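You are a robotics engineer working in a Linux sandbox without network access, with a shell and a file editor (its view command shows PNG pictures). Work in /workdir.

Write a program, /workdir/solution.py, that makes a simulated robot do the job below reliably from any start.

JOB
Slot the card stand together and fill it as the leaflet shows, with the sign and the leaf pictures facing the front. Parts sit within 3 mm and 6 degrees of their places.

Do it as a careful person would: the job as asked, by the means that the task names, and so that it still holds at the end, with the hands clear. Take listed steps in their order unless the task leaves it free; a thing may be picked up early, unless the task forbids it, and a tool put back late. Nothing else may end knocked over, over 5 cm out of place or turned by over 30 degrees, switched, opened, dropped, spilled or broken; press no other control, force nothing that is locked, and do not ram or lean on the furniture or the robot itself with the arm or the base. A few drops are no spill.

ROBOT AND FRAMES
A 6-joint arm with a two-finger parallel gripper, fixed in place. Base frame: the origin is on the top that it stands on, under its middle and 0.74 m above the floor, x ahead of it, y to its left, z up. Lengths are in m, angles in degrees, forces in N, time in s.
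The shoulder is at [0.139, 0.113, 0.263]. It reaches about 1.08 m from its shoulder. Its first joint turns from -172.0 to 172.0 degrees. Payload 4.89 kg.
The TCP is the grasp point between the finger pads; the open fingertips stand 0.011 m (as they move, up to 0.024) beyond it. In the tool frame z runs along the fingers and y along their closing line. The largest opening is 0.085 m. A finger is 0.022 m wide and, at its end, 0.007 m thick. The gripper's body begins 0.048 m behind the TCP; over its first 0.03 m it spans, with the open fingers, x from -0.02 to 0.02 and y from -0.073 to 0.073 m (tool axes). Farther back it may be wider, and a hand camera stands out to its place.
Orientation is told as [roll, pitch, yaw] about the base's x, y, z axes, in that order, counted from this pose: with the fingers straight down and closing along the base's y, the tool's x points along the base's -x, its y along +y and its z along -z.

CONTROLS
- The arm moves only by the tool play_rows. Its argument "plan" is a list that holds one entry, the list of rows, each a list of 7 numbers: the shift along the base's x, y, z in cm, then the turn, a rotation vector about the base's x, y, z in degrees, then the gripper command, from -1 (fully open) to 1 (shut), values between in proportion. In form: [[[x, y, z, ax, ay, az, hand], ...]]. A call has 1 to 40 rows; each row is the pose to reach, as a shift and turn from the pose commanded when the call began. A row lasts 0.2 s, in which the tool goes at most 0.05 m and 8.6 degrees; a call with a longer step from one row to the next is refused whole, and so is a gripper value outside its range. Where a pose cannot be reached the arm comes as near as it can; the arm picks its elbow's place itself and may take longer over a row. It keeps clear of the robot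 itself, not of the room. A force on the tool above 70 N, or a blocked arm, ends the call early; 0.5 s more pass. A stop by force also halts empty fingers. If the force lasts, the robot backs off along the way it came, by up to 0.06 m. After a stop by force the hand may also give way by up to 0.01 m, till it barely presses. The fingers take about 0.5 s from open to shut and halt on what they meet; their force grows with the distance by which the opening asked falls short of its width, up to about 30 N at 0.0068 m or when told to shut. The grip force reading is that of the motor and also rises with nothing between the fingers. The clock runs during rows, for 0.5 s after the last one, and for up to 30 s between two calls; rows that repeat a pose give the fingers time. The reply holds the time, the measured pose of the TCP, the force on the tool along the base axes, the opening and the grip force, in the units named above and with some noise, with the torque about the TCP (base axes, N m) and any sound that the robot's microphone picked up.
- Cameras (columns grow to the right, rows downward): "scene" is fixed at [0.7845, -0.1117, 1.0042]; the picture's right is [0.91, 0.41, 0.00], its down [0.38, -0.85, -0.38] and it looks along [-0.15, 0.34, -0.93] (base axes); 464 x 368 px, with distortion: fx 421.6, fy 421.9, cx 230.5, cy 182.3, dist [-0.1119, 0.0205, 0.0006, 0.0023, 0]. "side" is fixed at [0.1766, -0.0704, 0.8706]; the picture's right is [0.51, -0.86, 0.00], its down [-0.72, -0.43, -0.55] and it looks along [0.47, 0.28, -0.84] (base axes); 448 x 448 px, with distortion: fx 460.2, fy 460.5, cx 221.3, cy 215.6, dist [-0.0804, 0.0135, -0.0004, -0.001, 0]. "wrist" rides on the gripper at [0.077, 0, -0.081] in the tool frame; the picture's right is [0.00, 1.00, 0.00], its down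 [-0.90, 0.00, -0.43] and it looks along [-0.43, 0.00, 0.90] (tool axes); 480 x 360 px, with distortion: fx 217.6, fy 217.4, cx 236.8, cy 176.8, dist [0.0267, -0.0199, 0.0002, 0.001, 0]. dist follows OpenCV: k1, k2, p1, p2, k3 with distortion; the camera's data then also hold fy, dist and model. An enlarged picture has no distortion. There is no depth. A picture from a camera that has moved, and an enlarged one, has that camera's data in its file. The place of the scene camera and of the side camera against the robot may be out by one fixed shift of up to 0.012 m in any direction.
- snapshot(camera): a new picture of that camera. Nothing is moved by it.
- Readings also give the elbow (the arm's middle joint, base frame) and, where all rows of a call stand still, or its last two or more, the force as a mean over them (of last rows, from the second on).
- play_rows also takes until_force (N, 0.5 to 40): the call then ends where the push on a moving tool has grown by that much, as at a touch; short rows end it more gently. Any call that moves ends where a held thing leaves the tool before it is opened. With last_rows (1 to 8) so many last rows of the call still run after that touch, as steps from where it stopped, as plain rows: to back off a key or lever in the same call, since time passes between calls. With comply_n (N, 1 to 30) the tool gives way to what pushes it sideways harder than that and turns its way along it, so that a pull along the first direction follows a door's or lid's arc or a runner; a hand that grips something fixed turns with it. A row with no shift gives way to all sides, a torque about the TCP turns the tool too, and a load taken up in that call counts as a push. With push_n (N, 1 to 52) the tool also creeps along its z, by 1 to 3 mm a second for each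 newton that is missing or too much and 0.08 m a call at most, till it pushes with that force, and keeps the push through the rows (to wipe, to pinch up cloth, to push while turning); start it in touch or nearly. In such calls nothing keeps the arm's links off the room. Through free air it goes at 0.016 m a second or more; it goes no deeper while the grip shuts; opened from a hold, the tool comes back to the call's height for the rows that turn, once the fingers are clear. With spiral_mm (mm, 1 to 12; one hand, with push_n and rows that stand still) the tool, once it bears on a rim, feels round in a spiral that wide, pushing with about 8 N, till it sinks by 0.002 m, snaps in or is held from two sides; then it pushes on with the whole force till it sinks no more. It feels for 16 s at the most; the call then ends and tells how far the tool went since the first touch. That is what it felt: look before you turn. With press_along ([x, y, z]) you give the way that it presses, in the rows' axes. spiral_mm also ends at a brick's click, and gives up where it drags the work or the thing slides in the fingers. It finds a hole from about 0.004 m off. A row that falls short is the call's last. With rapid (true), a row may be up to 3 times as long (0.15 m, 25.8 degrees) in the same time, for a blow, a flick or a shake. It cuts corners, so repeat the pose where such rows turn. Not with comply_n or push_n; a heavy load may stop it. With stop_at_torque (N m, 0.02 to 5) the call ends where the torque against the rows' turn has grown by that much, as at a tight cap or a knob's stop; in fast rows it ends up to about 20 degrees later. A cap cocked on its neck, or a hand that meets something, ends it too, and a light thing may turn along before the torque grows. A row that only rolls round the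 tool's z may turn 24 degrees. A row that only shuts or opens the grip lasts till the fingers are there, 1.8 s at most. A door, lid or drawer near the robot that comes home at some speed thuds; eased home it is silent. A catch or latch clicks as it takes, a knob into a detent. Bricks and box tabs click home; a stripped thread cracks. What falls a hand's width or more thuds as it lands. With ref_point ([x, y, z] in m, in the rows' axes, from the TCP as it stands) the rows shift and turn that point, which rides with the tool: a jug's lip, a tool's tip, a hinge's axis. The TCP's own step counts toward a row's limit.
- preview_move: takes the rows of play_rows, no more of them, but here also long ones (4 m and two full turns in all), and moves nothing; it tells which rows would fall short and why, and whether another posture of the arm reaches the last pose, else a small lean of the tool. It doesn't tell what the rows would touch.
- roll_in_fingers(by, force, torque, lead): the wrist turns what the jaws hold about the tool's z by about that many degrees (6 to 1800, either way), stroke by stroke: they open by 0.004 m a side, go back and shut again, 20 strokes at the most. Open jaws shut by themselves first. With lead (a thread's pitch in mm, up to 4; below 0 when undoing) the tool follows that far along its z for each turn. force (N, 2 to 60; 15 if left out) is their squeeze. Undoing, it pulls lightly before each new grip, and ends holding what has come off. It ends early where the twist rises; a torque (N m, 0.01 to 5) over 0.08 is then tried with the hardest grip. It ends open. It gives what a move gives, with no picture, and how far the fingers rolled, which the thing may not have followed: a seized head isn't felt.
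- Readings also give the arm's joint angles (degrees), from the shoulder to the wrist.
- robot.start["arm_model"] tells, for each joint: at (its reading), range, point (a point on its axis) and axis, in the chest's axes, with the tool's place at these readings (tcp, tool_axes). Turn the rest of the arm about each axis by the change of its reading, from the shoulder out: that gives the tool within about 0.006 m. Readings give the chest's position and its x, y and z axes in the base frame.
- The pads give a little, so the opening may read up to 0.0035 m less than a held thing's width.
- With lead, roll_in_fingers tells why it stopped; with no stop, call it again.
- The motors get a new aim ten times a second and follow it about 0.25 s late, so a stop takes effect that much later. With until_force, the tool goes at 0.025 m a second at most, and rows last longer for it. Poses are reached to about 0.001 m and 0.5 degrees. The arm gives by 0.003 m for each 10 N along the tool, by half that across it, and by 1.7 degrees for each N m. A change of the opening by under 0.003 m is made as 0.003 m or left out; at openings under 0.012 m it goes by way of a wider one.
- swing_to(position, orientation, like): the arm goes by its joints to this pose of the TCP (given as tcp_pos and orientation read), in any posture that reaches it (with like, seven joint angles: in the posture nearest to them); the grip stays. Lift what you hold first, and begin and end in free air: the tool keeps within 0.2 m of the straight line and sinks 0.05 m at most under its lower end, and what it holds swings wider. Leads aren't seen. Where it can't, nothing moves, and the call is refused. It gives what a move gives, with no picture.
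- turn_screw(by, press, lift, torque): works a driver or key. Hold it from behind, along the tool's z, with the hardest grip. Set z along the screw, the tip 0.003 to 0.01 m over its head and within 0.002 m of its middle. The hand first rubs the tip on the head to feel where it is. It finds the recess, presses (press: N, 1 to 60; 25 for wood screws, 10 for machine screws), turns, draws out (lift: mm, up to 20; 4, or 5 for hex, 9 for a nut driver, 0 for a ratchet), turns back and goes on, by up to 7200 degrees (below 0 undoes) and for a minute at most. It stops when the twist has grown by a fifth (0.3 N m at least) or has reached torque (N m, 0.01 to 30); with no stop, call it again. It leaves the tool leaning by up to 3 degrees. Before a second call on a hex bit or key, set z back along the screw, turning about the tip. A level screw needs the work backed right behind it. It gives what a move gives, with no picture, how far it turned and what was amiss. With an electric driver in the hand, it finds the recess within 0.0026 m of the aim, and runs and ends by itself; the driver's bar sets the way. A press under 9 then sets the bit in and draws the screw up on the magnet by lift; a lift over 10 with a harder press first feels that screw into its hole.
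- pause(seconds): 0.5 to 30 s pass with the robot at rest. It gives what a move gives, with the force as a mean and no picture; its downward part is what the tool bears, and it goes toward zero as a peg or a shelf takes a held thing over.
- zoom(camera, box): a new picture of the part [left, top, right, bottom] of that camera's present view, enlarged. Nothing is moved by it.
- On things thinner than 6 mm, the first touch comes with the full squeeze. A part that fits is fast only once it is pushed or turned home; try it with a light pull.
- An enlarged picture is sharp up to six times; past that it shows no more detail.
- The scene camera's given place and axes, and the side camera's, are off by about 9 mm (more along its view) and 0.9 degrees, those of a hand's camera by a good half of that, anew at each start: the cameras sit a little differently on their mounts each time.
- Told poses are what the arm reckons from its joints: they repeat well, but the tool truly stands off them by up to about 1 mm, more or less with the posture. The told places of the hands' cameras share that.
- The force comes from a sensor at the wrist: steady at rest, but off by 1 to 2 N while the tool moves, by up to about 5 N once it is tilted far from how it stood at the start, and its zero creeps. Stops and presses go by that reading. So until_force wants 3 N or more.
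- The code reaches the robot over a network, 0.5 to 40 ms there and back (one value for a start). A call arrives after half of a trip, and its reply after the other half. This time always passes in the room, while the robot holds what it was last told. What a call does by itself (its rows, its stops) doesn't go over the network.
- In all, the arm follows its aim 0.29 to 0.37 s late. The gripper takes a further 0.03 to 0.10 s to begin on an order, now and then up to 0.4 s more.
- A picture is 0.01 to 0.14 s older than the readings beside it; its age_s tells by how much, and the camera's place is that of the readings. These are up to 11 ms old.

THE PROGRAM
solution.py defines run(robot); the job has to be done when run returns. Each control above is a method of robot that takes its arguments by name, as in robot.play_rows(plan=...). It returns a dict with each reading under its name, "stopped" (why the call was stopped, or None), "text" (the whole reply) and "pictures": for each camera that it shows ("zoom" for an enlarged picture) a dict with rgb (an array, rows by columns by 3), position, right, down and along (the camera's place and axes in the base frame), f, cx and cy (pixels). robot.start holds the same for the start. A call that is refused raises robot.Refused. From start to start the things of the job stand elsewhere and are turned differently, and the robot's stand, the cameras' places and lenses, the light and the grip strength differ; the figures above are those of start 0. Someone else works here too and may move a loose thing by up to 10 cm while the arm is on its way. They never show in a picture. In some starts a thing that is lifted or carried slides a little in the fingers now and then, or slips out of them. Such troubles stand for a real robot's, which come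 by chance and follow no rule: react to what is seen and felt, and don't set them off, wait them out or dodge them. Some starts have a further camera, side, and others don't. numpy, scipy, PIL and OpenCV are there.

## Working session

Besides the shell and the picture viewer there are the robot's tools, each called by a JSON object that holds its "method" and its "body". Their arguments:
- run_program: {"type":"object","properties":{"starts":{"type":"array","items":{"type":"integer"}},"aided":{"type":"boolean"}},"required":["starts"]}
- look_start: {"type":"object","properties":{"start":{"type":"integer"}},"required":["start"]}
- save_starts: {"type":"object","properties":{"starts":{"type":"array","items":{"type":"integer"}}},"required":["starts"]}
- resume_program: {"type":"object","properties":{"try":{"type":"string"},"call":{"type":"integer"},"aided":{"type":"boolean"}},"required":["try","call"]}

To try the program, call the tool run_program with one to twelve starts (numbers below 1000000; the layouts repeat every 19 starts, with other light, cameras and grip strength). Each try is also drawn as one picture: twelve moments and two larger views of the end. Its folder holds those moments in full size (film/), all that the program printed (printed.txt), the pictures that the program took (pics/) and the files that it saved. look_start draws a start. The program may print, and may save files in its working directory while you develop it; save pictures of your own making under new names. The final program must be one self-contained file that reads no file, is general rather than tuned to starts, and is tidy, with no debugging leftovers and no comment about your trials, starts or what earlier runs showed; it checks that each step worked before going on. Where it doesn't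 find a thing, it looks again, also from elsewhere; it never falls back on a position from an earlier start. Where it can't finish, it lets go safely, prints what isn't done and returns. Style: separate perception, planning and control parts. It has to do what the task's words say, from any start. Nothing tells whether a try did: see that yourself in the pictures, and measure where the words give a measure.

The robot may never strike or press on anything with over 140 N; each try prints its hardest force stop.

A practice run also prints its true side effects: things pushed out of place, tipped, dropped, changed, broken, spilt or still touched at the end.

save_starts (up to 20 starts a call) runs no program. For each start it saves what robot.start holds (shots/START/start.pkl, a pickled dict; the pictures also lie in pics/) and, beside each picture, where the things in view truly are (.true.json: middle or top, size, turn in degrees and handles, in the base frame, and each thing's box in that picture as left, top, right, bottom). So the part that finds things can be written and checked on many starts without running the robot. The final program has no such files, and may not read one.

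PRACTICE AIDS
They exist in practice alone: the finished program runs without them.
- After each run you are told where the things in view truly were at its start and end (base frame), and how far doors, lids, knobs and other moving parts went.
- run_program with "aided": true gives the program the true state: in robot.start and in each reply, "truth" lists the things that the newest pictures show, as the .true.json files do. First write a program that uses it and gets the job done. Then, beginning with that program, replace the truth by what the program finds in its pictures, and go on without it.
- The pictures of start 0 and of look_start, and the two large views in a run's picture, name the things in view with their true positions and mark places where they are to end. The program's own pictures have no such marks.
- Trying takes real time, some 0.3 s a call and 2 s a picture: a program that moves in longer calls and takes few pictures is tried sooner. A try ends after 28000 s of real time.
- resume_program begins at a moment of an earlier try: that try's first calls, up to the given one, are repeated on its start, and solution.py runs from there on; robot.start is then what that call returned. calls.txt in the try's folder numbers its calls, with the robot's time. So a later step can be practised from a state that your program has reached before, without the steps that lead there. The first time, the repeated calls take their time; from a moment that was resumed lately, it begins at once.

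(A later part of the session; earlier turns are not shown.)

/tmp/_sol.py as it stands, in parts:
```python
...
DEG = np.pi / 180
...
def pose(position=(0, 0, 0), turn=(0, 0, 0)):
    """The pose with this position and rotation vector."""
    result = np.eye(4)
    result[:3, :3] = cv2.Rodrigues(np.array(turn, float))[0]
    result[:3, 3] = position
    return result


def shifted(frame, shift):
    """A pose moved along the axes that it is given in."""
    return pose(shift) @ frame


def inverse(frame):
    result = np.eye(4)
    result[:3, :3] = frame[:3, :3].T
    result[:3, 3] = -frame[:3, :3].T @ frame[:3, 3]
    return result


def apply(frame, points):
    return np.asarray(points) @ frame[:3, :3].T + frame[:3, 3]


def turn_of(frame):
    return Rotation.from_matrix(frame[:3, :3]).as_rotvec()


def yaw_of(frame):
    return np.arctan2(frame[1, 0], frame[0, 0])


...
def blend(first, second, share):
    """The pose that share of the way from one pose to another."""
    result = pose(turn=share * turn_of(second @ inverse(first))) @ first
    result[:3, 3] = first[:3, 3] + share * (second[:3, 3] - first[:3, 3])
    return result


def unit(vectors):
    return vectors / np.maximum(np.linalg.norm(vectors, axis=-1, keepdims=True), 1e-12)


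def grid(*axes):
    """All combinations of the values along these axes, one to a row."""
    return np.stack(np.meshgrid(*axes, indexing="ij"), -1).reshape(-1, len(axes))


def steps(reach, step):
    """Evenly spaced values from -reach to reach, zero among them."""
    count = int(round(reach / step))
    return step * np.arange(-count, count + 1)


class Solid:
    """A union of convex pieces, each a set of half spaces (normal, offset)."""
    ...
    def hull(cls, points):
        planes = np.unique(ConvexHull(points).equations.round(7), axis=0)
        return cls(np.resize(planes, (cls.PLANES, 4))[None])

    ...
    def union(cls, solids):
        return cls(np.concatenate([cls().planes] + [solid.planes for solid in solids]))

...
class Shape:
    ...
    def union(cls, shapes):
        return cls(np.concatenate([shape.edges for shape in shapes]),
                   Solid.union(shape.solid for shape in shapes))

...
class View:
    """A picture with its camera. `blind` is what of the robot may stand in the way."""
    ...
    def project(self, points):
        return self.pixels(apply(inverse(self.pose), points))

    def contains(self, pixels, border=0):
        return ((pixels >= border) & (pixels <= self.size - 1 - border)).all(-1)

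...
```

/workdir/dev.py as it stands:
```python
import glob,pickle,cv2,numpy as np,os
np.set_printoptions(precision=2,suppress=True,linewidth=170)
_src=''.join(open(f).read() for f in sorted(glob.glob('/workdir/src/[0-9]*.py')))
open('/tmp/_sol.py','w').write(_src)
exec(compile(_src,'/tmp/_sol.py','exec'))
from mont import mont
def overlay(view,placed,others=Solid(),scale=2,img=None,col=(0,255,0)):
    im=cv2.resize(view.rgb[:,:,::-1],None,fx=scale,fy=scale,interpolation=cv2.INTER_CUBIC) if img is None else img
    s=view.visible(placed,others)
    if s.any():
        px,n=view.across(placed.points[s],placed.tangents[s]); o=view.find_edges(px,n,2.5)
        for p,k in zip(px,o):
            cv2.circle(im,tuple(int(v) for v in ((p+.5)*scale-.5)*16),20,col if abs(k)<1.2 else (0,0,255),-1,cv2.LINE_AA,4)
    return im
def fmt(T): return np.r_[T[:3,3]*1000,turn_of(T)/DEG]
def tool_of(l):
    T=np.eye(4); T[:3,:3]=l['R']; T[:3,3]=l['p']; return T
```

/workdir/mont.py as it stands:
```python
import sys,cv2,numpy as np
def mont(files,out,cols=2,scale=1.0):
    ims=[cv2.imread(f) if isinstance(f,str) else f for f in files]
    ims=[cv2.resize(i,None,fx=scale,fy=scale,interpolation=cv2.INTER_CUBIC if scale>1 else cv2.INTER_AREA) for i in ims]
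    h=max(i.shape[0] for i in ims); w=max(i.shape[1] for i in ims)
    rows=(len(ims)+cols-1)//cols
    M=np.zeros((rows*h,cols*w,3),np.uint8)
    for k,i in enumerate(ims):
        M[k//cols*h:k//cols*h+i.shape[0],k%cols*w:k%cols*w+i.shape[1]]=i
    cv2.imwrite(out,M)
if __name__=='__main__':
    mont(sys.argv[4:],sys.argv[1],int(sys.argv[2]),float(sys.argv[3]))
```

View /workdir/pics/a.png

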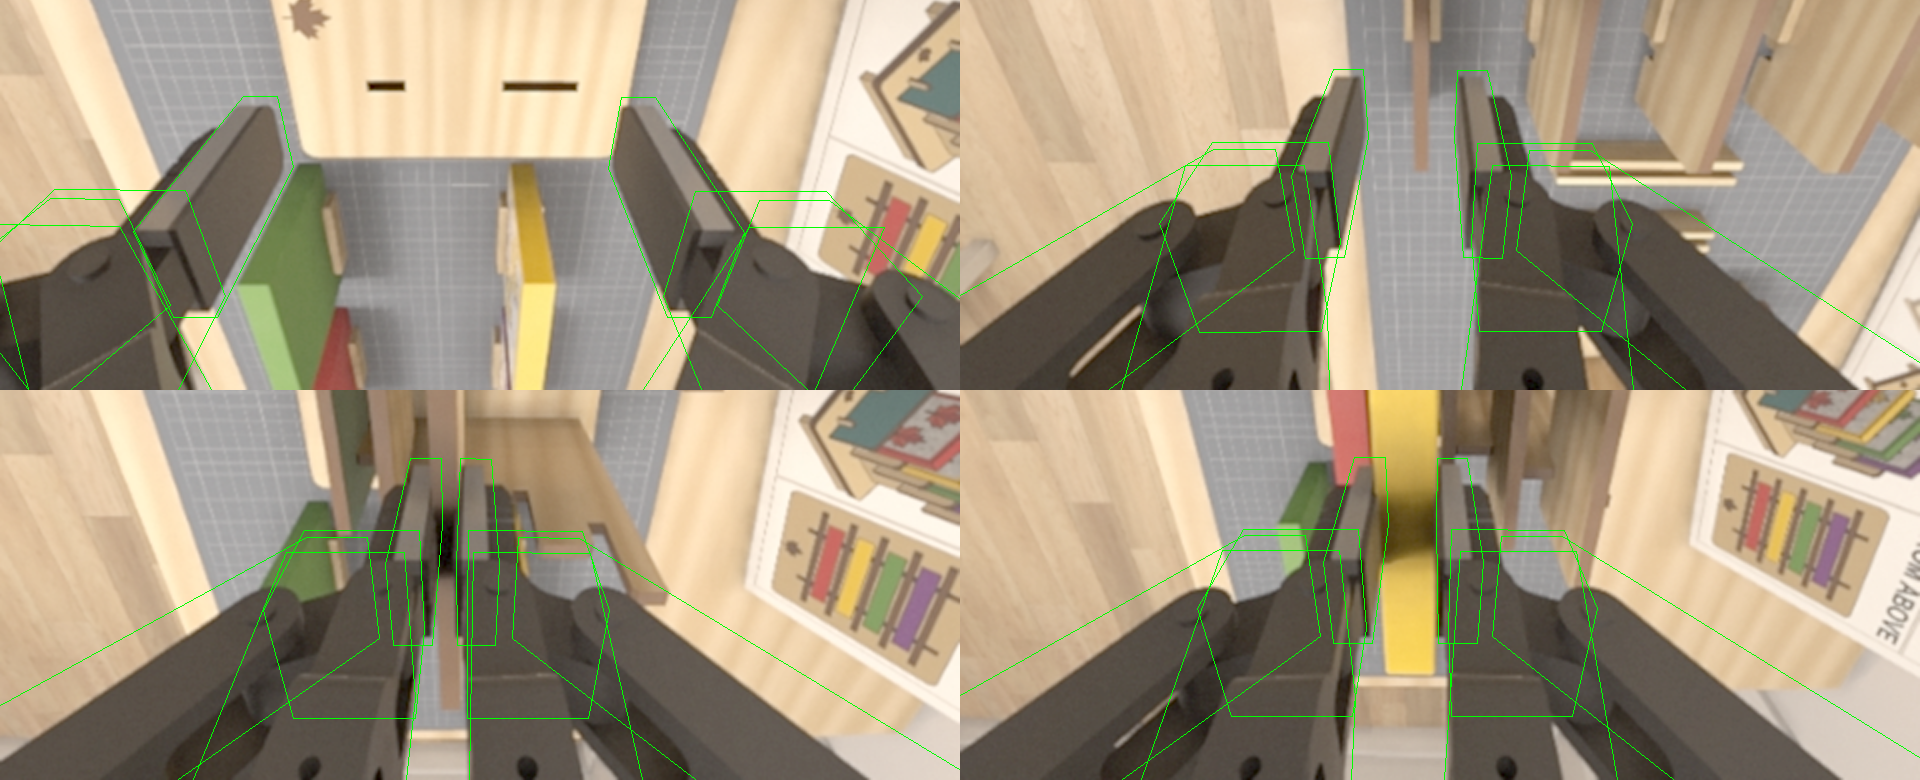

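```bash
cd /workdir/src; cat >> 2_kit.py <<'EOF'

# ======================================================================================
# The hand
# ======================================================================================

FULL_OPENING = 85 * MM
FINGERS_DOWN = np.diag([-1.0, 1, -1, 1])


def fingertip(opening):
    """How far the fingertips stand beyond the TCP."""
    return 24 * MM - 13 * MM * (opening / FULL_OPENING) ** 2.6


def finger_hulls(opening):
    """Corner points of the fingers' convex pieces in the tool frame."""
    def band(half_width, inner, outer, *heights):
        return MM * grid([-half_width, half_width], [inner, outer], heights)

    pad, tip = opening / 2 / MM, fingertip(opening) / MM
    pieces = [band(11.5, pad, pad + 8, tip - 38, tip),
              band(8, pad + 7, pad + 15, tip - 42, tip - 9),
              np.vstack([band(14, pad + 7, pad + 28, tip - 39), band(14, 52, 66 + pad / 5, -55)]),
              np.vstack([band(20, pad + 3, pad + 21, tip - 42), band(20, 5, 22, -70)])]
    return [piece * [1, side, 1] for piece in pieces for side in (-1, 1)]


def finger_solid(opening):
    return Solid.union(Solid.hull(piece) for piece in finger_hulls(opening))

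EOF
cat > 5_plan.py <<'EOF'

# ======================================================================================
# Planning
# ======================================================================================

class Kinematics:
    """The arm's joints, as told by the robot's own model of them."""
    TURNING = [0, 1, 3, 4, 5, 6]
    LEAST_ELBOW = 14 * DEG

    def __init__(self, start):
        model = start["arm_model"]
        chest = pose(start["chest position"])
        chest[:3, :3] = np.array(start["chest axes"]).T
        self.zero = DEG * np.array(model["at"])[self.TURNING]
        self.limits = DEG * np.array(model["range"])[self.TURNING] + [3 * DEG, -3 * DEG]
        self.limits[2, 0] = self.LEAST_ELBOW
        self.points = apply(chest, model["point"])[self.TURNING]
        self.axes = unit(np.array(model["axis"])[self.TURNING] @ chest[:3, :3].T)
        self.tool = pose(start["tcp_pos"]) @ orientation_of(start)

    def forward(self, joints):
        """The tool's pose, and a point on each joint's axis with that axis."""
        frame, points, axes = np.eye(4), [], []
        for point, axis, angle in zip(self.points, self.axes, joints - self.zero):
            points.append(apply(frame, point))
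            axes.append(frame[:3, :3] @ axis)
            frame = frame @ pose(point, axis * angle) @ pose(-point)
        return frame @ self.tool, np.array(points), np.array(axes)

    def solve(self, goal, seed=None):
        """The joints that reach a tool pose in the arm's working posture, or None."""
        joints = np.array(self.zero if seed is None else seed)
        for _ in range(40):
            tool, points, axes = self.forward(joints)
            error = np.r_[goal[:3, 3] - tool[:3, 3], 0.3 * turn_of(goal @ inverse(tool))]
            if np.linalg.norm(error) < 0.3 * MM:
                return joints
            slopes = np.hstack([np.cross(axes, tool[:3, 3] - points), 0.3 * axes]).T
            change = np.linalg.solve(slopes.T @ slopes + 1e-5 * np.eye(6), slopes.T @ error)
            joints = np.clip(joints + change / max(1, abs(change).max() / 0.4), *self.limits.T)
        return None

    def body(self, joints):
        """Centres and radii of balls that cover the forearm, the wrist and the hand's body."""
        tool, points, axes = self.forward(joints)
        elbow, wrist, bend, roll = points[2:]
        down = unit(roll - bend)
        links = [(elbow, wrist, 0.042),
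                 (wrist - 0.02 * unit(bend - wrist), bend, 0.043),
                 (bend - 0.02 * down, roll, 0.043),
                 (roll, apply(tool, [0, 0, -0.11]), 0.043),
                 (apply(tool, [0, 0, -0.11]), apply(tool, [0, 0, -0.085]), 0.038),
                 (apply(tool, [0.04, 0, -0.11]), apply(tool, [0.083, 0, -0.093]), 0.024)]
        centres, radii = [], []
        for start, end, radius in links:
            count = 2 + int(np.linalg.norm(end - start) / 0.025)
            centres.append(np.linspace(start, end, count))
            radii.append(np.full(count, radius))
        return np.concatenate(centres), np.concatenate(radii)


def orientation_of(reading):
    turn = Rotation.from_euler("xyz", reading["orientation"], degrees=True).as_rotvec()
    return pose(turn=turn) @ FINGERS_DOWN


def hand_pose(position, yaw, lean=0.0):
    """The tool with its camera toward `yaw + 180 degrees`, its fingers leaning toward `yaw`."""
    return pose(position, [0, 0, yaw]) @ pose(turn=[0, -lean, 0]) @ FINGERS_DOWN


def viewpoint(target, distance, yaw, lean=0.0, above_axis=0.0):
    """The tool pose whose camera sees the target from that distance, by an angle above its axis."""
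    tool = hand_pose([0, 0, 0], yaw, lean)
    slant = CAMERA_SLANT - above_axis
    sight = CAMERA_PLACE + distance * np.array([-np.sin(slant), 0, np.cos(slant)])
    return shifted(tool, target - apply(tool, sight))


def path_poses(start, waypoints, step, turn_step):
    """Poses along straight lines through the waypoints, no farther apart than the steps."""
    poses = []
    for goal in waypoints:
        distance, angle = gap(start, goal)
        count = int(np.ceil(max(distance / step, angle / turn_step, 1e-6)))
        poses += [blend(start, goal, k / count) for k in range(1, count + 1)]
        start = goal
    return poses

EOF
sed -i 's/^FINGERS_DOWN = .*/&\nCAMERA_PLACE, CAMERA_SLANT = np.array([77, 0, -81]) * MM, 25.5 * DEG/' 2_kit.py
cat > 6_control.py <<'EOF'

# ======================================================================================
# Control
# ======================================================================================

class Arm:
    """Moves the tool by poses in the base frame and keeps the newest reading."""
    MOST_ROWS = 40

    def __init__(self, robot):
        self.robot = robot
        self.reading = robot.start
        self.opening = self.width

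    @property
    def tool(self):
        return pose(self.reading["tcp_pos"]) @ orientation_of(self.reading)

    @property
    def joints(self):
        return DEG * np.array(self.reading["joint angles"])[Kinematics.TURNING]

    @property
    def width(self):
        return self.reading["width"]

    def play(self, poses, **options):
        """Play the poses as rows. Returns whether they ran to their end."""
        command = float(np.clip(1 - 2 * self.opening / FULL_OPENING, -1, 1))
        start = self.tool
        for first in range(0, len(poses), self.MOST_ROWS):
            chunk = poses[first:first + self.MOST_ROWS]
            rows = [[*(100 * (goal[:3, 3] - start[:3, 3])).tolist(),
                     *(turn_of(goal @ inverse(start)) / DEG).tolist(), command] for goal in chunk]
            self.reading = self.robot.play_rows(plan=[rows], **options)
            if self.reading["stopped"]:
                return False
            start = chunk[-1]
        return True

    def move(self, *waypoints, step=35 * MM, **options):
        poses = path_poses(self.tool, waypoints, step, 7 * DEG)
        return self.play(poses + poses[-1:], **options)

    def set_opening(self, opening):
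        self.opening = opening
        self.play([self.tool] * 3)

EOF
cd ..; cat > rec.py <<'EOF'

# ---- development recorder ----
import pickle as _pk, time as _tm
class _Rec:
    def __init__(s, robot):
        s._r=robot; s.start=robot.start; s.Refused=robot.Refused; s.log=[('start',{},robot.start)]
    def __getattr__(s,n):
        def call(**k):
            r=getattr(s._r,n)(**k); s.log.append((n,k,r)); return r
        return call
_run=run
def run(robot):
    r=_Rec(robot); t=_tm.process_time()
    try: _run(r)
    finally:
        _pk.dump(r.log,open('log.pkl','wb')); print('cpu',round(_tm.process_time()-t))
EOF
cat > /tmp/main.py <<'EOF'
def run(robot):
    arm=Arm(robot); kin=Kinematics(robot.start)
    t=[t for t in robot.start['truth'] if t['name']=='stand base'][0]
    B=pose([*t['centre'][:2],.009],[0,0,t['yaw']*DEG]); yaw=yaw_of(B)
    top=apply(B,[0,0,.03])
    def go(T):
        if kin.solve(T) is None: print('unreachable',T[:3,3]); return False
        ok=arm.move(T); print(ok,np.round(T[:3,3],3),np.round((kin.forward(arm.joints)[0]-arm.tool)[:3,3]*1000,1),arm.reading['joint angles']); return True
    arm.opening=FULL_OPENING
    for d,y,l in[(.27,0,0),(.27,0,25),(.27,90,25),(.24,90,-10)]:
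        if go(viewpoint(top,d,yaw+y*DEG,l*DEG,8*DEG)):
            robot.snapshot(camera='wrist'); robot.zoom(camera='wrist',box=[160,85,320,205])
    for x,d,y,l in[(.24,.36,75,15),(.24,.36,10,15),(-.24,.36,10,0),(-.24,.36,90,15)]:
        if go(viewpoint(apply(B,[x,-.02,.04]),d,yaw+y*DEG,l*DEG,10*DEG)):
            robot.snapshot(camera='wrist'); robot.zoom(camera='wrist',box=[100,25,380,235])
EOF
cat src/[0-9]*.py /tmp/main.py rec.py > solution.py
```

```text
(no output)
```

{"method": "run_program", "body": {"starts": [1,2,3,5,11,14], "aided": true}}

```text
start 1: the program ran to its end; ended at 20 s after 21 calls; force stops 0; side effects: none; picture: runs/007_start1/film.png
truly, at the start (base frame, m): stand base middle [0.76, 0.231, 0.024], turned 0.0 degrees; stepped side middle [0.625, 0.208, 0.075], turned 0.0 degrees; stepped side middle [0.57, 0.208, 0.075], turned 0.0 degrees; sign rail middle [0.465, 0.082, 0.039], turned 0.0 degrees; plain rail middle [0.465, 0.142, 0.039], turned 0.0 degrees; plain rail middle [0.465, 0.202, 0.039], turned 0.0 degrees; plain rail middle [0.465, 0.262, 0.039], turned 0.0 degrees; plain rail middle [0.465, 0.322, 0.039], turned 0.0 degrees; red card box middle [1.065, 0.137, 0.048], turned 0.0 degrees; yellow card box middle [0.925, 0.267, 0.048], turned 0.0 degrees; green card box middle [0.925, 0.137, 0.048], turned 0.0 degrees; purple card box middle [1.065, 0.267, 0.048], turned 0.0 degrees; felt pad middle [0.237, 0.177, 0.024], turned 0.0 degrees; red leaf blotter middle [0.237, 0.275, 0.024], turned 0.0 degrees; green leaf blotter middle [0.237, 0.373, 0.024], turned 0.0 degrees; wing nut middle [0.108, 0.18, 0.019], turned 90.0 degrees
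truly, at the end (base frame, m): stand base middle [0.76, 0.231, 0.024], turned 0.0 degrees; stepped side middle [0.625, 0.208, 0.075], turned 0.0 degrees; stepped side middle [0.57, 0.208, 0.075], turned 0.0 degrees; sign rail middle [0.465, 0.082, 0.039], turned 0.0 degrees; plain rail middle [0.465, 0.142, 0.039], turned 0.0 degrees; plain rail middle [0.465, 0.202, 0.039], turned 0.0 degrees; plain rail middle [0.465, 0.262, 0.039], turned 0.0 degrees; plain rail middle [0.465, 0.322, 0.039], turned 0.0 degrees; red card box middle [1.065, 0.137, 0.048], turned 0.0 degrees; yellow card box middle [0.925, 0.267, 0.048], turned 0.0 degrees; green card box middle [0.925, 0.137, 0.048], turned 0.0 degrees; purple card box middle [1.065, 0.267, 0.048], turned 0.0 degrees; grey project board middle [0.76, 0.207, 0.014], turned 0.0 degrees; felt pad middle [0.237, 0.177, 0.024], turned 0.0 degrees; red leaf blotter middle [0.237, 0.275, 0.024], turned 0.0 degrees
True [0.756 0.231 0.216] [ 0.1 -0.5  0.1] [7.8, 37.1, 0.0, 74.5, 111.5, 90.0, 7.8]
True [0.682 0.231 0.197] [ 0.   0.1 -0.6] [10.3, 25.1, 0.0, 109.1, 158.9, 94.3, 9.3]
True [0.76  0.153 0.197] [-0.3 -0.7 -0.4] [-6.9, 35.1, 0.0, 83.7, 115.9, 65.3, -97.4]
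True [0.76  0.261 0.184] [-0.7 -0.3 -0.9] [13.3, 42.8, 0.0, 69.5, 109.7, 99.6, -76.5]
unreachable [0.97738616 0.12660399 0.30087557]
True [0.914 0.196 0.301] [-0.2  0.6  0. ] [3.6, 48.1, 0.0, 47.4, 110.3, 88.1, -6.2]
True [0.501 0.208 0.315] [0.2 0.5 0.1] [9.5, -0.1, 0.0, 109.7, 109.7, 90.3, -0.6]
True [0.52  0.124 0.301] [ 0.2 -0.   0.1] [-9.3, -2.4, 0.0, 114.6, 109.7, 75.0, -99.6]
cpu 0

start 2: the program ran to its end; ended at 20 s after 21 calls; force stops 0; side effects: none; picture: runs/007_start2/film.png
truly, at the start (base frame, m): stand base middle [0.76, 0.23, 0.024], turned 0.0 degrees; stepped side middle [0.625, 0.208, 0.075], turned 0.0 degrees; stepped side middle [0.57, 0.208, 0.075], turned 0.0 degrees; sign rail middle [0.465, 0.082, 0.039], turned 0.0 degrees; plain rail middle [0.465, 0.142, 0.039], turned 0.0 degrees; plain rail middle [0.465, 0.202, 0.039], turned 0.0 degrees; plain rail middle [0.465, 0.262, 0.039], turned 0.0 degrees; plain rail middle [0.465, 0.322, 0.039], turned 0.0 degrees; red card box middle [1.065, 0.137, 0.048], turned 0.0 degrees; yellow card box middle [0.925, 0.267, 0.048], turned 0.0 degrees; green card box middle [0.925, 0.137, 0.048], turned 0.0 degrees; purple card box middle [1.065, 0.267, 0.048], turned 0.0 degrees; felt pad middle [0.237, 0.177, 0.024], turned 0.0 degrees; grey project board middle [0.76, 0.207, 0.014], turned 0.0 degrees; red leaf blotter middle [0.237, 0.275, 0.024], turned 0.0 degrees; green leaf blotter middle [0.237, 0.373, 0.024], turned 0.0 degrees
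truly, at the end (base frame, m): stand base middle [0.76, 0.23, 0.024], turned 0.0 degrees; stepped side middle [0.625, 0.208, 0.075], turned 0.0 degrees; stepped side middle [0.57, 0.208, 0.075], turned 0.0 degrees; sign rail middle [0.465, 0.082, 0.039], turned 0.0 degrees; plain rail middle [0.465, 0.142, 0.039], turned 0.0 degrees; plain rail middle [0.465, 0.202, 0.039], turned 0.0 degrees; plain rail middle [0.465, 0.262, 0.039], turned 0.0 degrees; plain rail middle [0.465, 0.322, 0.039], turned 0.0 degrees; red card box middle [1.065, 0.137, 0.048], turned 0.0 degrees; yellow card box middle [0.925, 0.267, 0.048], turned 0.0 degrees; green card box middle [0.925, 0.137, 0.048], turned 0.0 degrees; purple card box middle [1.065, 0.267, 0.048], turned 0.0 degrees; grey project board middle [0.76, 0.207, 0.014], turned 0.0 degrees; felt pad middle [0.237, 0.177, 0.024], turned 0.0 degrees; red leaf blotter middle [0.237, 0.275, 0.024], turned 0.0 degrees
True [0.756 0.23  0.216] [ 0.2 -0.5  0.2] [7.8, 37.0, 0.0, 74.6, 111.6, 90.0, 7.9]
True [0.682 0.23  0.197] [0.  0.2 0.3] [10.2, 25.0, 0.0, 109.1, 158.8, 94.2, 9.2]
True [0.76  0.152 0.197] [-0.2 -0.4  0. ] [-7.0, 35.1, 0.0, 83.7, 115.7, 65.2, -97.7]
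True [0.76  0.26  0.184] [ 0.3 -0.9 -0.5] [13.2, 42.8, 0.0, 69.5, 109.9, 99.6, -76.9]
unreachable [0.97738616 0.12560399 0.30087557]
True [0.914 0.195 0.301] [ 0.3 -0.6 -0.5] [3.6, 48.0, 0.0, 47.6, 110.4, 88.6, -6.0]
True [0.501 0.207 0.315] [ 0.1 -0.3 -0.7] [9.1, -0.1, 0.0, 109.7, 109.6, 89.9, -0.6]
True [0.52  0.123 0.301] [-0.3  0.2 -0.7] [-9.4, -2.5, 0.0, 114.8, 109.7, 75.1, -99.9]
cpu 0

start 3: the program ran to its end; ended at 19 s after 21 calls; force stops 0; side effects: none; picture: runs/007_start3/film.png
truly, at the start (base frame, m): stand base middle [0.76, 0.23, 0.024], turned 0.0 degrees; stepped side middle [0.625, 0.208, 0.075], turned 0.0 degrees; stepped side middle [0.57, 0.208, 0.075], turned 0.0 degrees; sign rail middle [0.465, 0.082, 0.039], turned 0.0 degrees; plain rail middle [0.465, 0.142, 0.039], turned 0.0 degrees; plain rail middle [0.465, 0.202, 0.039], turned 0.0 degrees; plain rail middle [0.465, 0.262, 0.039], turned 0.0 degrees; plain rail middle [0.465, 0.322, 0.039], turned 0.0 degrees; red card box middle [1.065, 0.137, 0.048], turned 0.0 degrees; yellow card box middle [0.925, 0.267, 0.048], turned 0.0 degrees; green card box middle [0.925, 0.137, 0.048], turned 0.0 degrees; purple card box middle [1.065, 0.267, 0.048], turned 0.0 degrees; grey project board middle [0.76, 0.207, 0.014], turned 0.0 degrees
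truly, at the end (base frame, m): stand base middle [0.76, 0.23, 0.024], turned 0.0 degrees; stepped side middle [0.625, 0.208, 0.075], turned 0.0 degrees; stepped side middle [0.57, 0.208, 0.075], turned 0.0 degrees; sign rail middle [0.465, 0.082, 0.039], turned 0.0 degrees; plain rail middle [0.465, 0.142, 0.039], turned 0.0 degrees; plain rail middle [0.465, 0.202, 0.039], turned 0.0 degrees; plain rail middle [0.465, 0.262, 0.039], turned 0.0 degrees; plain rail middle [0.465, 0.322, 0.039], turned 0.0 degrees; red card box middle [1.065, 0.137, 0.048], turned 0.0 degrees; yellow card box middle [0.925, 0.267, 0.048], turned 0.0 degrees; green card box middle [0.925, 0.137, 0.048], turned 0.0 degrees; purple card box middle [1.065, 0.267, 0.048], turned 0.0 degrees; grey project board middle [0.76, 0.207, 0.014], turned 0.0 degrees; felt pad middle [0.237, 0.177, 0.024], turned 0.0 degrees; red leaf blotter middle [0.237, 0.275, 0.024], turned 0.0 degrees
True [0.756 0.23  0.216] [ 0.3 -0.4 -0.4] [7.8, 37.1, 0.0, 74.6, 111.6, 90.1, 7.9]
True [0.682 0.23  0.197] [ 0.5 -0.2 -0.4] [10.2, 25.0, 0.0, 109.2, 158.9, 94.4, 9.3]
True [0.76  0.152 0.197] [0.  0.5 0.7] [-6.9, 35.1, 0.0, 83.5, 115.6, 65.3, -97.6]
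True [0.76  0.26  0.184] [-0.5 -0.  -0.5] [13.3, 42.9, 0.0, 69.2, 109.4, 99.8, -76.5]
unreachable [0.97738616 0.12560399 0.30087557]
True [0.914 0.195 0.301] [0.1 0.8 0.6] [3.6, 47.7, 0.0, 48.2, 111.0, 88.3, -6.3]
True [0.501 0.207 0.315] [ 0.4  0.3 -0.3] [9.3, -0.1, 0.0, 109.8, 109.8, 90.1, -0.8]
True [0.52  0.123 0.301] [-0.   0.1  0.1] [-9.4, -2.5, 0.0, 114.6, 109.7, 75.3, -99.7]
cpu 0

start 5: the program ran to its end; ended at 23 s after 24 calls; force stops 0; side effects: none; picture: runs/007_start5/film.png
truly, at the start (base frame, m): stand base middle [0.63, -0.322, 0.024], turned -45.0 degrees; stepped side middle [0.518, -0.243, 0.075], turned -45.0 degrees; stepped side middle [0.479, -0.204, 0.075], turned -45.0 degrees; sign rail middle [0.316, -0.22, 0.039], turned -45.0 degrees; plain rail middle [0.358, -0.177, 0.039], turned -45.0 degrees; plain rail middle [0.4, -0.135, 0.039], turned -45.0 degrees; plain rail middle [0.443, -0.092, 0.039], turned -45.0 degrees; plain rail middle [0.485, -0.049, 0.039], turned -45.0 degrees; red card box middle [0.78, -0.603, 0.048], turned -45.0 degrees; yellow card box middle [0.773, -0.412, 0.048], turned -45.0 degrees; green card box middle [0.681, -0.505, 0.048], turned -45.0 degrees; purple card box middle [0.872, -0.511, 0.048], turned -45.0 degrees; card stand leaflet middle [0.76, -0.035, 0.133], turned -37.0 degrees; green leaf blotter middle [0.361, 0.167, 0.024], turned -45.0 degrees; red leaf blotter middle [0.291, 0.098, 0.024], turned -45.0 degrees
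truly, at the end (base frame, m): stand base middle [0.63, -0.322, 0.024], turned -45.0 degrees; stepped side middle [0.518, -0.243, 0.075], turned -45.0 degrees; stepped side middle [0.479, -0.204, 0.075], turned -45.0 degrees; sign rail middle [0.316, -0.22, 0.039], turned -45.0 degrees; plain rail middle [0.358, -0.177, 0.039], turned -45.0 degrees; plain rail middle [0.4, -0.135, 0.039], turned -45.0 degrees; plain rail middle [0.443, -0.092, 0.039], turned -45.0 degrees; plain rail middle [0.485, -0.049, 0.039], turned -45.0 degrees; red card box middle [0.78, -0.603, 0.048], turned -45.0 degrees; yellow card box middle [0.773, -0.412, 0.048], turned -45.0 degrees; green card box middle [0.681, -0.505, 0.048], turned -45.0 degrees; purple card box middle [0.872, -0.511, 0.048], turned -45.0 degrees; grey project board middle [0.613, -0.339, 0.014], turned -45.0 degrees; felt pad middle [0.222, 0.028, 0.024], turned -45.0 degrees; red leaf blotter middle [0.291, 0.098, 0.024], turned -45.0 degrees
True [ 0.627 -0.319  0.216] [0.1 0.3 0.4] [-41.3, 26.7, 0.0, 91.4, 118.0, 89.9, 3.5]
True [ 0.575 -0.267  0.197] [ 0.5 -0.3  0.1] [-39.6, 16.0, 0.0, 123.0, 163.8, 92.5, 4.8]
True [ 0.575 -0.377  0.197] [0.1 0.2 0.3] [-57.8, 26.7, 0.0, 96.6, 117.0, 65.6, -104.1]
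True [ 0.652 -0.3    0.184] [-0.   0.1 -0.4] [-35.0, 32.0, 0.0, 88.4, 119.0, 99.8, -79.9]
True [ 0.71  -0.55   0.301] [ 0.4  0.4 -0.5] [-53.4, 50.7, 0.0, 39.5, 92.0, 75.4, -83.4]
True [ 0.714 -0.456  0.301] [ 0.5  0.2 -0.5] [-45.4, 35.4, 0.0, 69.4, 119.6, 87.1, -9.9]
True [ 0.43  -0.155  0.315] [-0.4 -0.  -0.3] [-42.4, -12.9, 0.0, 120.8, 107.9, 89.8, -7.2]
True [ 0.384 -0.228  0.301] [ 0.1 -0.2  0.4] [-64.3, -13.7, 0.0, 123.4, 104.7, 75.9, -109.9]
cpu 0

start 11: the program ran to its end; ended at 22 s after 24 calls; force stops 0; side effects: none; picture: runs/007_start11/film.png
truly, at the start (base frame, m): stand base middle [0.625, -0.324, 0.024], turned -44.0 degrees; stepped side middle [0.512, -0.246, 0.075], turned -44.0 degrees; stepped side middle [0.473, -0.208, 0.075], turned -44.0 degrees; sign rail middle [0.31, -0.225, 0.039], turned -44.0 degrees; plain rail middle [0.351, -0.182, 0.039], turned -44.0 degrees; plain rail middle [0.393, -0.139, 0.039], turned -44.0 degrees; plain rail middle [0.435, -0.096, 0.039], turned -44.0 degrees; plain rail middle [0.477, -0.053, 0.039], turned -44.0 degrees; red card box middle [0.778, -0.603, 0.048], turned -44.0 degrees; yellow card box middle [0.768, -0.413, 0.048], turned -44.0 degrees; green card box middle [0.678, -0.506, 0.048], turned -44.0 degrees; purple card box middle [0.869, -0.51, 0.048], turned -44.0 degrees; grey project board middle [0.608, -0.341, 0.014], turned -44.0 degrees; card stand leaflet middle [0.787, -0.065, 0.133], turned -34.0 degrees; felt pad middle [0.222, 0.028, 0.024], turned -45.0 degrees; red leaf blotter middle [0.291, 0.098, 0.024], turned -45.0 degrees
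truly, at the end (base frame, m): stand base middle [0.625, -0.324, 0.024], turned -44.0 degrees; stepped side middle [0.512, -0.246, 0.075], turned -44.0 degrees; stepped side middle [0.473, -0.208, 0.075], turned -44.0 degrees; sign rail middle [0.31, -0.225, 0.039], turned -44.0 degrees; plain rail middle [0.351, -0.182, 0.039], turned -44.0 degrees; plain rail middle [0.393, -0.139, 0.039], turned -44.0 degrees; plain rail middle [0.435, -0.096, 0.039], turned -44.0 degrees; plain rail middle [0.477, -0.053, 0.039], turned -44.0 degrees; red card box middle [0.778, -0.603, 0.048], turned -44.0 degrees; yellow card box middle [0.768, -0.413, 0.048], turned -44.0 degrees; green card box middle [0.678, -0.506, 0.048], turned -44.0 degrees; purple card box middle [0.869, -0.51, 0.048], turned -44.0 degrees; grey project board middle [0.608, -0.341, 0.014], turned -44.0 degrees; felt pad middle [0.222, 0.028, 0.024], turned -45.0 degrees; red leaf blotter middle [0.291, 0.098, 0.024], turned -45.0 degrees
True [ 0.622 -0.321  0.216] [ 0.2  0.7 -0.5] [-41.6, 26.3, 0.0, 92.3, 118.7, 90.1, 2.3]
True [ 0.569 -0.27   0.197] [ 0.1  0.7 -0.3] [-40.8, 15.5, 0.0, 124.0, 164.5, 91.2, 3.2]
True [ 0.571 -0.38   0.197] [ 0.  -0.2  0.2] [-58.2, 26.5, 0.0, 96.8, 117.0, 65.9, -105.8]
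True [ 0.646 -0.302  0.184] [ 0.1  0.6 -0.3] [-35.2, 31.6, 0.0, 89.1, 119.1, 100.0, -81.0]
True [ 0.709 -0.55   0.301] [ 0.5  0.5 -0.2] [-53.7, 50.9, 0.0, 39.0, 91.2, 74.9, -84.6]
True [ 0.711 -0.456  0.301] [ 0.  -0.9  0.3] [-45.7, 35.1, 0.0, 69.9, 120.0, 86.9, -11.1]
True [ 0.423 -0.161  0.315] [ 0.3 -0.   0.4] [-43.6, -13.6, 0.0, 121.4, 107.9, 90.2, -9.5]
True [ 0.378 -0.235  0.301] [0.1 0.1 0.4] [-65.3, -13.6, 0.0, 123.1, 104.0, 76.3, -112.2]
cpu 0

start 14: the program ran to its end; ended at 20 s after 21 calls; force stops 0; side effects: none; picture: runs/007_start14/film.png
truly, at the start (base frame, m): stand base middle [0.76, 0.217, 0.024], turned 1.0 degrees; stepped side middle [0.625, 0.191, 0.075], turned 1.0 degrees; stepped side middle [0.57, 0.189, 0.075], turned 1.0 degrees; sign rail middle [0.469, 0.061, 0.039], turned 1.0 degrees; plain rail middle [0.467, 0.121, 0.039], turned 1.0 degrees; plain rail middle [0.465, 0.181, 0.039], turned 1.0 degrees; plain rail middle [0.464, 0.241, 0.039], turned 1.0 degrees; plain rail middle [0.462, 0.301, 0.039], turned 1.0 degrees; red card box middle [1.067, 0.131, 0.048], turned 1.0 degrees; yellow card box middle [0.924, 0.258, 0.048], turned 1.0 degrees; green card box middle [0.927, 0.128, 0.048], turned 1.0 degrees; purple card box middle [1.064, 0.261, 0.048], turned 1.0 degrees; grey project board middle [0.76, 0.193, 0.014], turned 1.0 degrees
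truly, at the end (base frame, m): stand base middle [0.76, 0.217, 0.024], turned 1.0 degrees; stepped side middle [0.625, 0.191, 0.075], turned 1.0 degrees; stepped side middle [0.57, 0.189, 0.075], turned 1.0 degrees; sign rail middle [0.469, 0.061, 0.039], turned 1.0 degrees; plain rail middle [0.467, 0.121, 0.039], turned 1.0 degrees; plain rail middle [0.465, 0.181, 0.039], turned 1.0 degrees; plain rail middle [0.464, 0.241, 0.039], turned 1.0 degrees; plain rail middle [0.462, 0.301, 0.039], turned 1.0 degrees; red card box middle [1.067, 0.131, 0.048], turned 1.0 degrees; yellow card box middle [0.924, 0.258, 0.048], turned 1.0 degrees; green card box middle [0.927, 0.128, 0.048], turned 1.0 degrees; purple card box middle [1.064, 0.261, 0.048], turned 1.0 degrees; grey project board middle [0.76, 0.193, 0.014], turned 1.0 degrees; felt pad middle [0.237, 0.177, 0.024], turned 0.0 degrees; red leaf blotter middle [0.237, 0.275, 0.024], turned 0.0 degrees
True [0.756 0.217 0.216] [0.1 0.3 0.1] [6.8, 36.5, 0.0, 75.5, 112.1, 90.0, 5.9]
True [0.682 0.216 0.197] [ 0.4 -0.1 -0.3] [8.7, 24.5, 0.0, 110.1, 159.4, 93.4, 7.0]
True [0.761 0.139 0.197] [0.1 0.2 0.1] [-8.0, 35.4, 0.0, 82.8, 113.9, 65.4, -100.0]
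True [0.759 0.247 0.184] [0.1 0.  0.5] [12.4, 41.9, 0.0, 71.1, 111.1, 100.0, -78.5]
unreachable [0.97917501 0.1164138  0.30087557]
True [0.915 0.185 0.301] [ 0.   0.3 -0.8] [2.8, 47.6, 0.0, 48.5, 110.9, 87.9, -8.0]
True [0.502 0.189 0.315] [-0.1 -0.1 -0.8] [6.9, -1.2, 0.0, 110.8, 109.7, 89.8, -4.1]
True [0.522 0.105 0.301] [-0.3 -0.1 -0.4] [-11.3, -2.4, 0.0, 114.5, 109.0, 75.6, -102.9]
cpu 0
```

```bash
cd /workdir; cat >> dev.py <<'EOF'
def load(run): return pickle.load(open(f'/workdir/runs/{run}/log.pkl','rb'))
def shots(run):
    out=[]; last=None
    for i,(n,k,r) in enumerate(load(run)):
        if 'tcp_pos' in r: last=r
        if n in('snapshot','zoom'):
            out.append(dict(i=i,cam=k['camera'],box=k.get('box'),pic=list(r['pictures'].values())[0],tool=pose(last['tcp_pos'])@orientation_of(last),width=last['width'],truth=r.get('truth')))
    return out
def bgr(s): return s['pic']['rgb'][:,:,::-1].copy()
EOF
python3 -c "
from dev import *
ims=[bgr(s) for s in shots('007_start5')[::2]]
ims+=[bgr(shots('007_start%d'%k)[j]) for k,j in[(1,9),(2,9),(3,9),(14,9),(1,13),(2,13),(3,13),(11,15)]]
mont(ims,'pics/a.png',4,.9)"
```

```text
(no output)
```

View /workdir/pics/a.png

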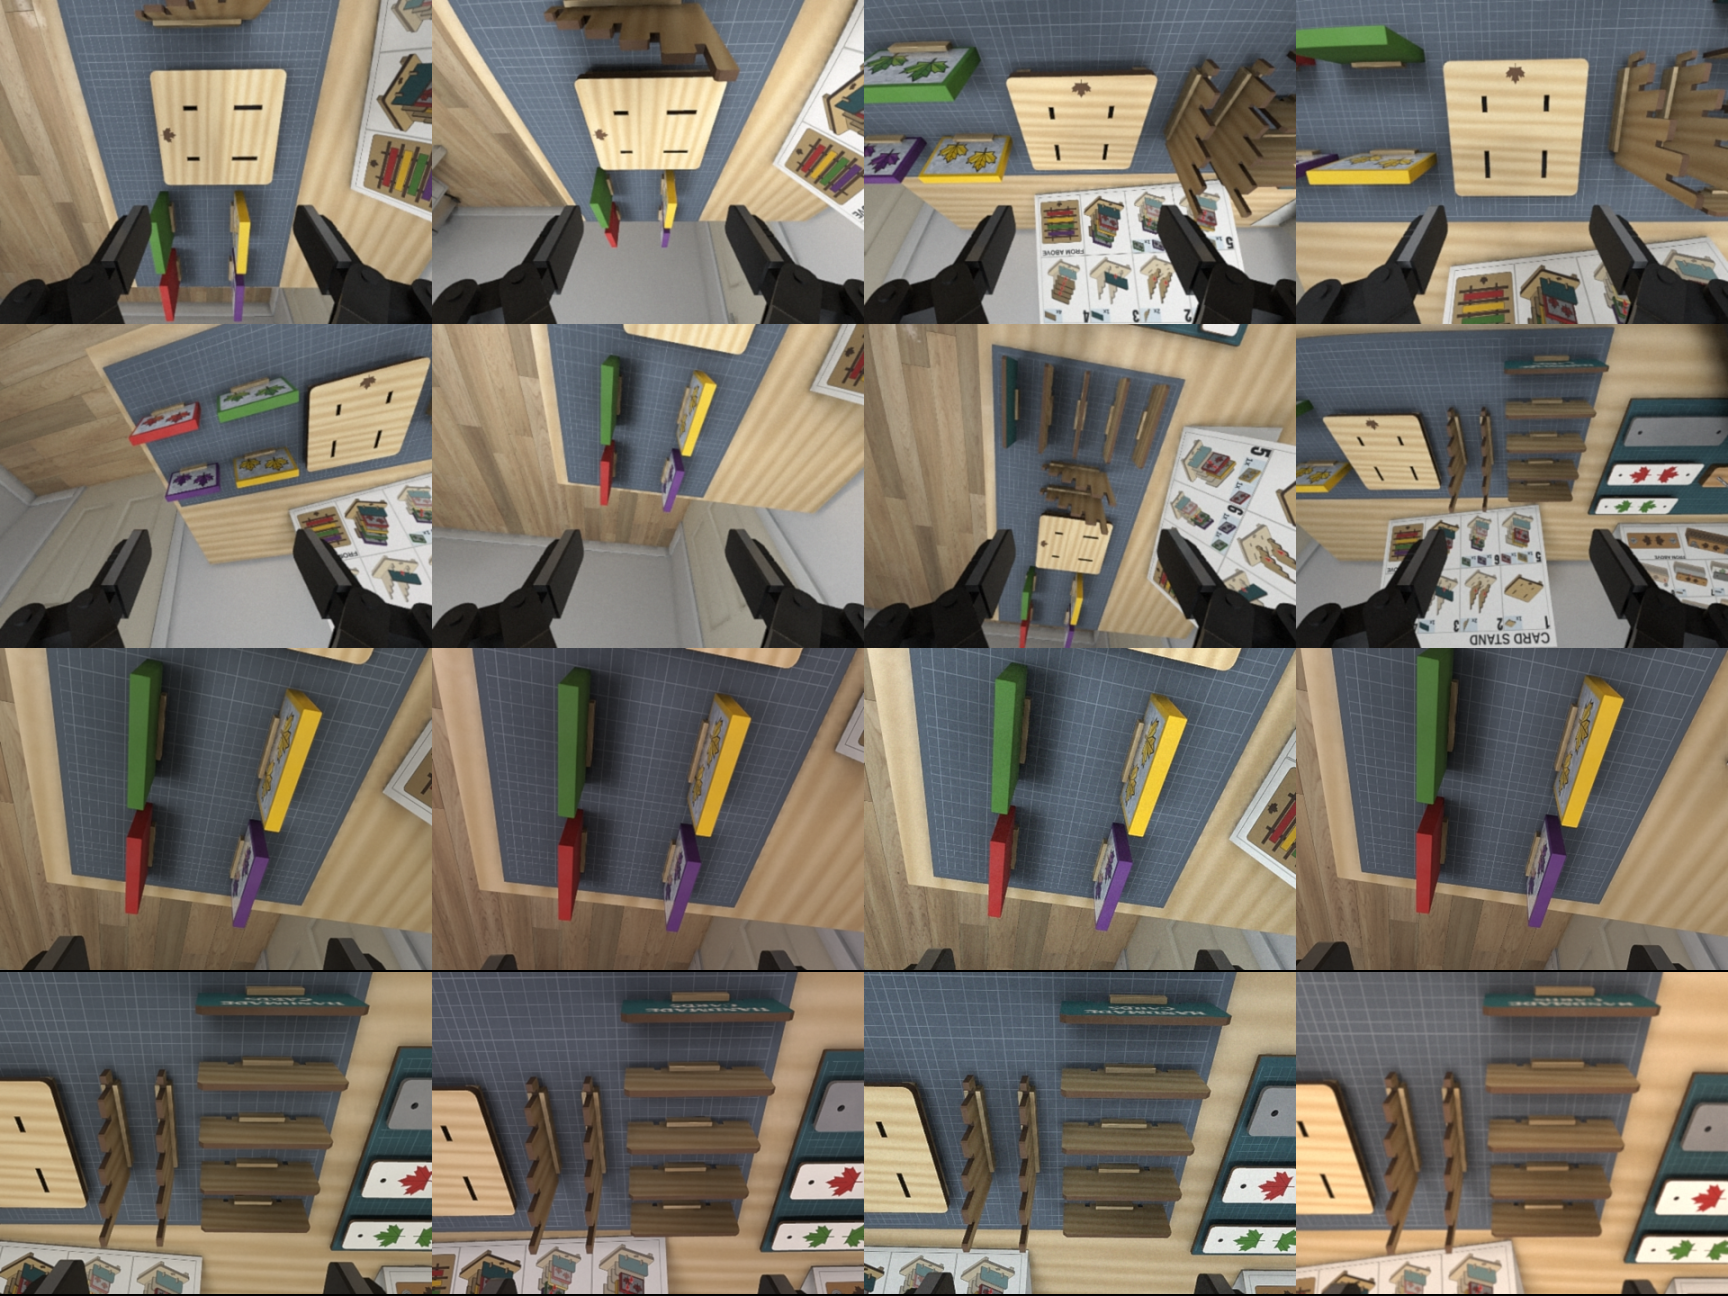

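```bash
cd /workdir; cat > t3.py <<'EOF'
from dev import *
import json,collections
D=collections.defaultdict(list)
def add(v,things):
    for t in things:
        T=pose([*t['centre'][:2],.009],[0,0,t['yaw']*DEG]); n=t['name']
        P={'stand base':[('base',[0,0,.03]),('mat',[.0,-.13,0]),('table',[-.0,-.2,-.009])],'sign rail':[('sign',[.055,-.003,.025])],'plain rail':[('rail',[.03,-.003,.04])]}.get(n,[(n,[0,0,.07])] if 'box' in n else [])
        for name,p in P:
            px=v.project(apply(T,p))
            if v.contains(px,5): D[name].append(v.rgb[int(px[1])-1:int(px[1])+2,int(px[0])-1:int(px[0])+2].reshape(-1,3).mean(0))
for k in(1,2,3,5,11,14):
    S=shots('007_start%d'%k); T=load('007_start%d'%k)[0][2]['truth']
    for s in S[8:]:
        if s['box']: add(View(s['pic']),T)
for n,c in D.items():
    c=np.array(c,np.float32); h=cv2.cvtColor(c[None]/255,cv2.COLOR_RGB2HSV)[0]; h[:,0]=(h[:,0]+30)%360-30
    print(n,len(c),*[np.percentile(h[:,i],[0,15,50,85,100]) for i in range(3)])
D.clear()
for k in range(19):
    s=pickle.load(open(f'shots/{k}/start.pkl','rb'))
    for c in('scene','side'):
        add(View(s['pictures'][c]),[t for t in json.load(open(f'shots/{k}/pics/000_{c}.true.json'))['things'] if t['name']=='stand base'])
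for n,c in D.items():
    c=np.array(c,np.float32); h=cv2.cvtColor(c[None]/255,cv2.COLOR_RGB2HSV)[0]; h[:,0]=(h[:,0]+30)%360-30
    print(n,len(c),*[np.percentile(h[:,i],[0,15,50,85,100]) for i in range(3)])
EOF
python3 t3.py
```

```text
red card box 8 [-8.57 -6.66  1.26  2.79  2.86] [0.21 0.43 0.67 0.72 0.72] [0.32 0.38 0.56 0.68 0.71]
yellow card box 8 [ 41.73  41.94  45.06  47.93 215.29] [0.07 0.37 0.79 0.81 0.82] [0.38 0.56 0.82 0.92 0.94]
green card box 8 [ 83.52  91.74  97.86 105.25 108.63] [0.35 0.43 0.49 0.53 0.54] [0.22 0.23 0.41 0.48 0.5 ]
purple card box 8 [220.5  228.3  281.03 294.   295.1 ] [0.08 0.11 0.47 0.48 0.49] [0.31 0.42 0.44 0.55 0.58]
mat 6 [209.37 210.48 216.14 226.23 228.51] [0.05 0.12 0.16 0.21 0.24] [0.38 0.39 0.41 0.45 0.46]
table 6 [ 25.79  29.93  36.96  83.58 217.29] [0.12 0.16 0.24 0.3  0.37] [0.28 0.4  0.56 0.74 0.78]
sign 12 [ 22.95 118.25 182.13 194.44 219.73] [0.16 0.35 0.38 0.46 0.5 ] [0.18 0.18 0.23 0.32 0.39]
rail 48 [ 19.33  26.04  34.05  40.03 250.  ] [0.05 0.31 0.39 0.44 0.53] [0.25 0.34 0.43 0.48 0.58]
base 38 [33.66 35.53 37.59 47.62 52.44] [0.17 0.24 0.32 0.35 0.44] [0.76 0.86 0.9  0.96 1.  ]
mat 38 [  4.29 208.72 214.36 218.24 224.75] [0.02 0.13 0.17 0.24 0.29] [0.34 0.41 0.45 0.52 0.56]
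table 38 [ 27.09  32.4   35.33  45.57 231.22] [0.05 0.18 0.28 0.32 0.45] [0.21 0.5  0.76 0.84 0.85]
```

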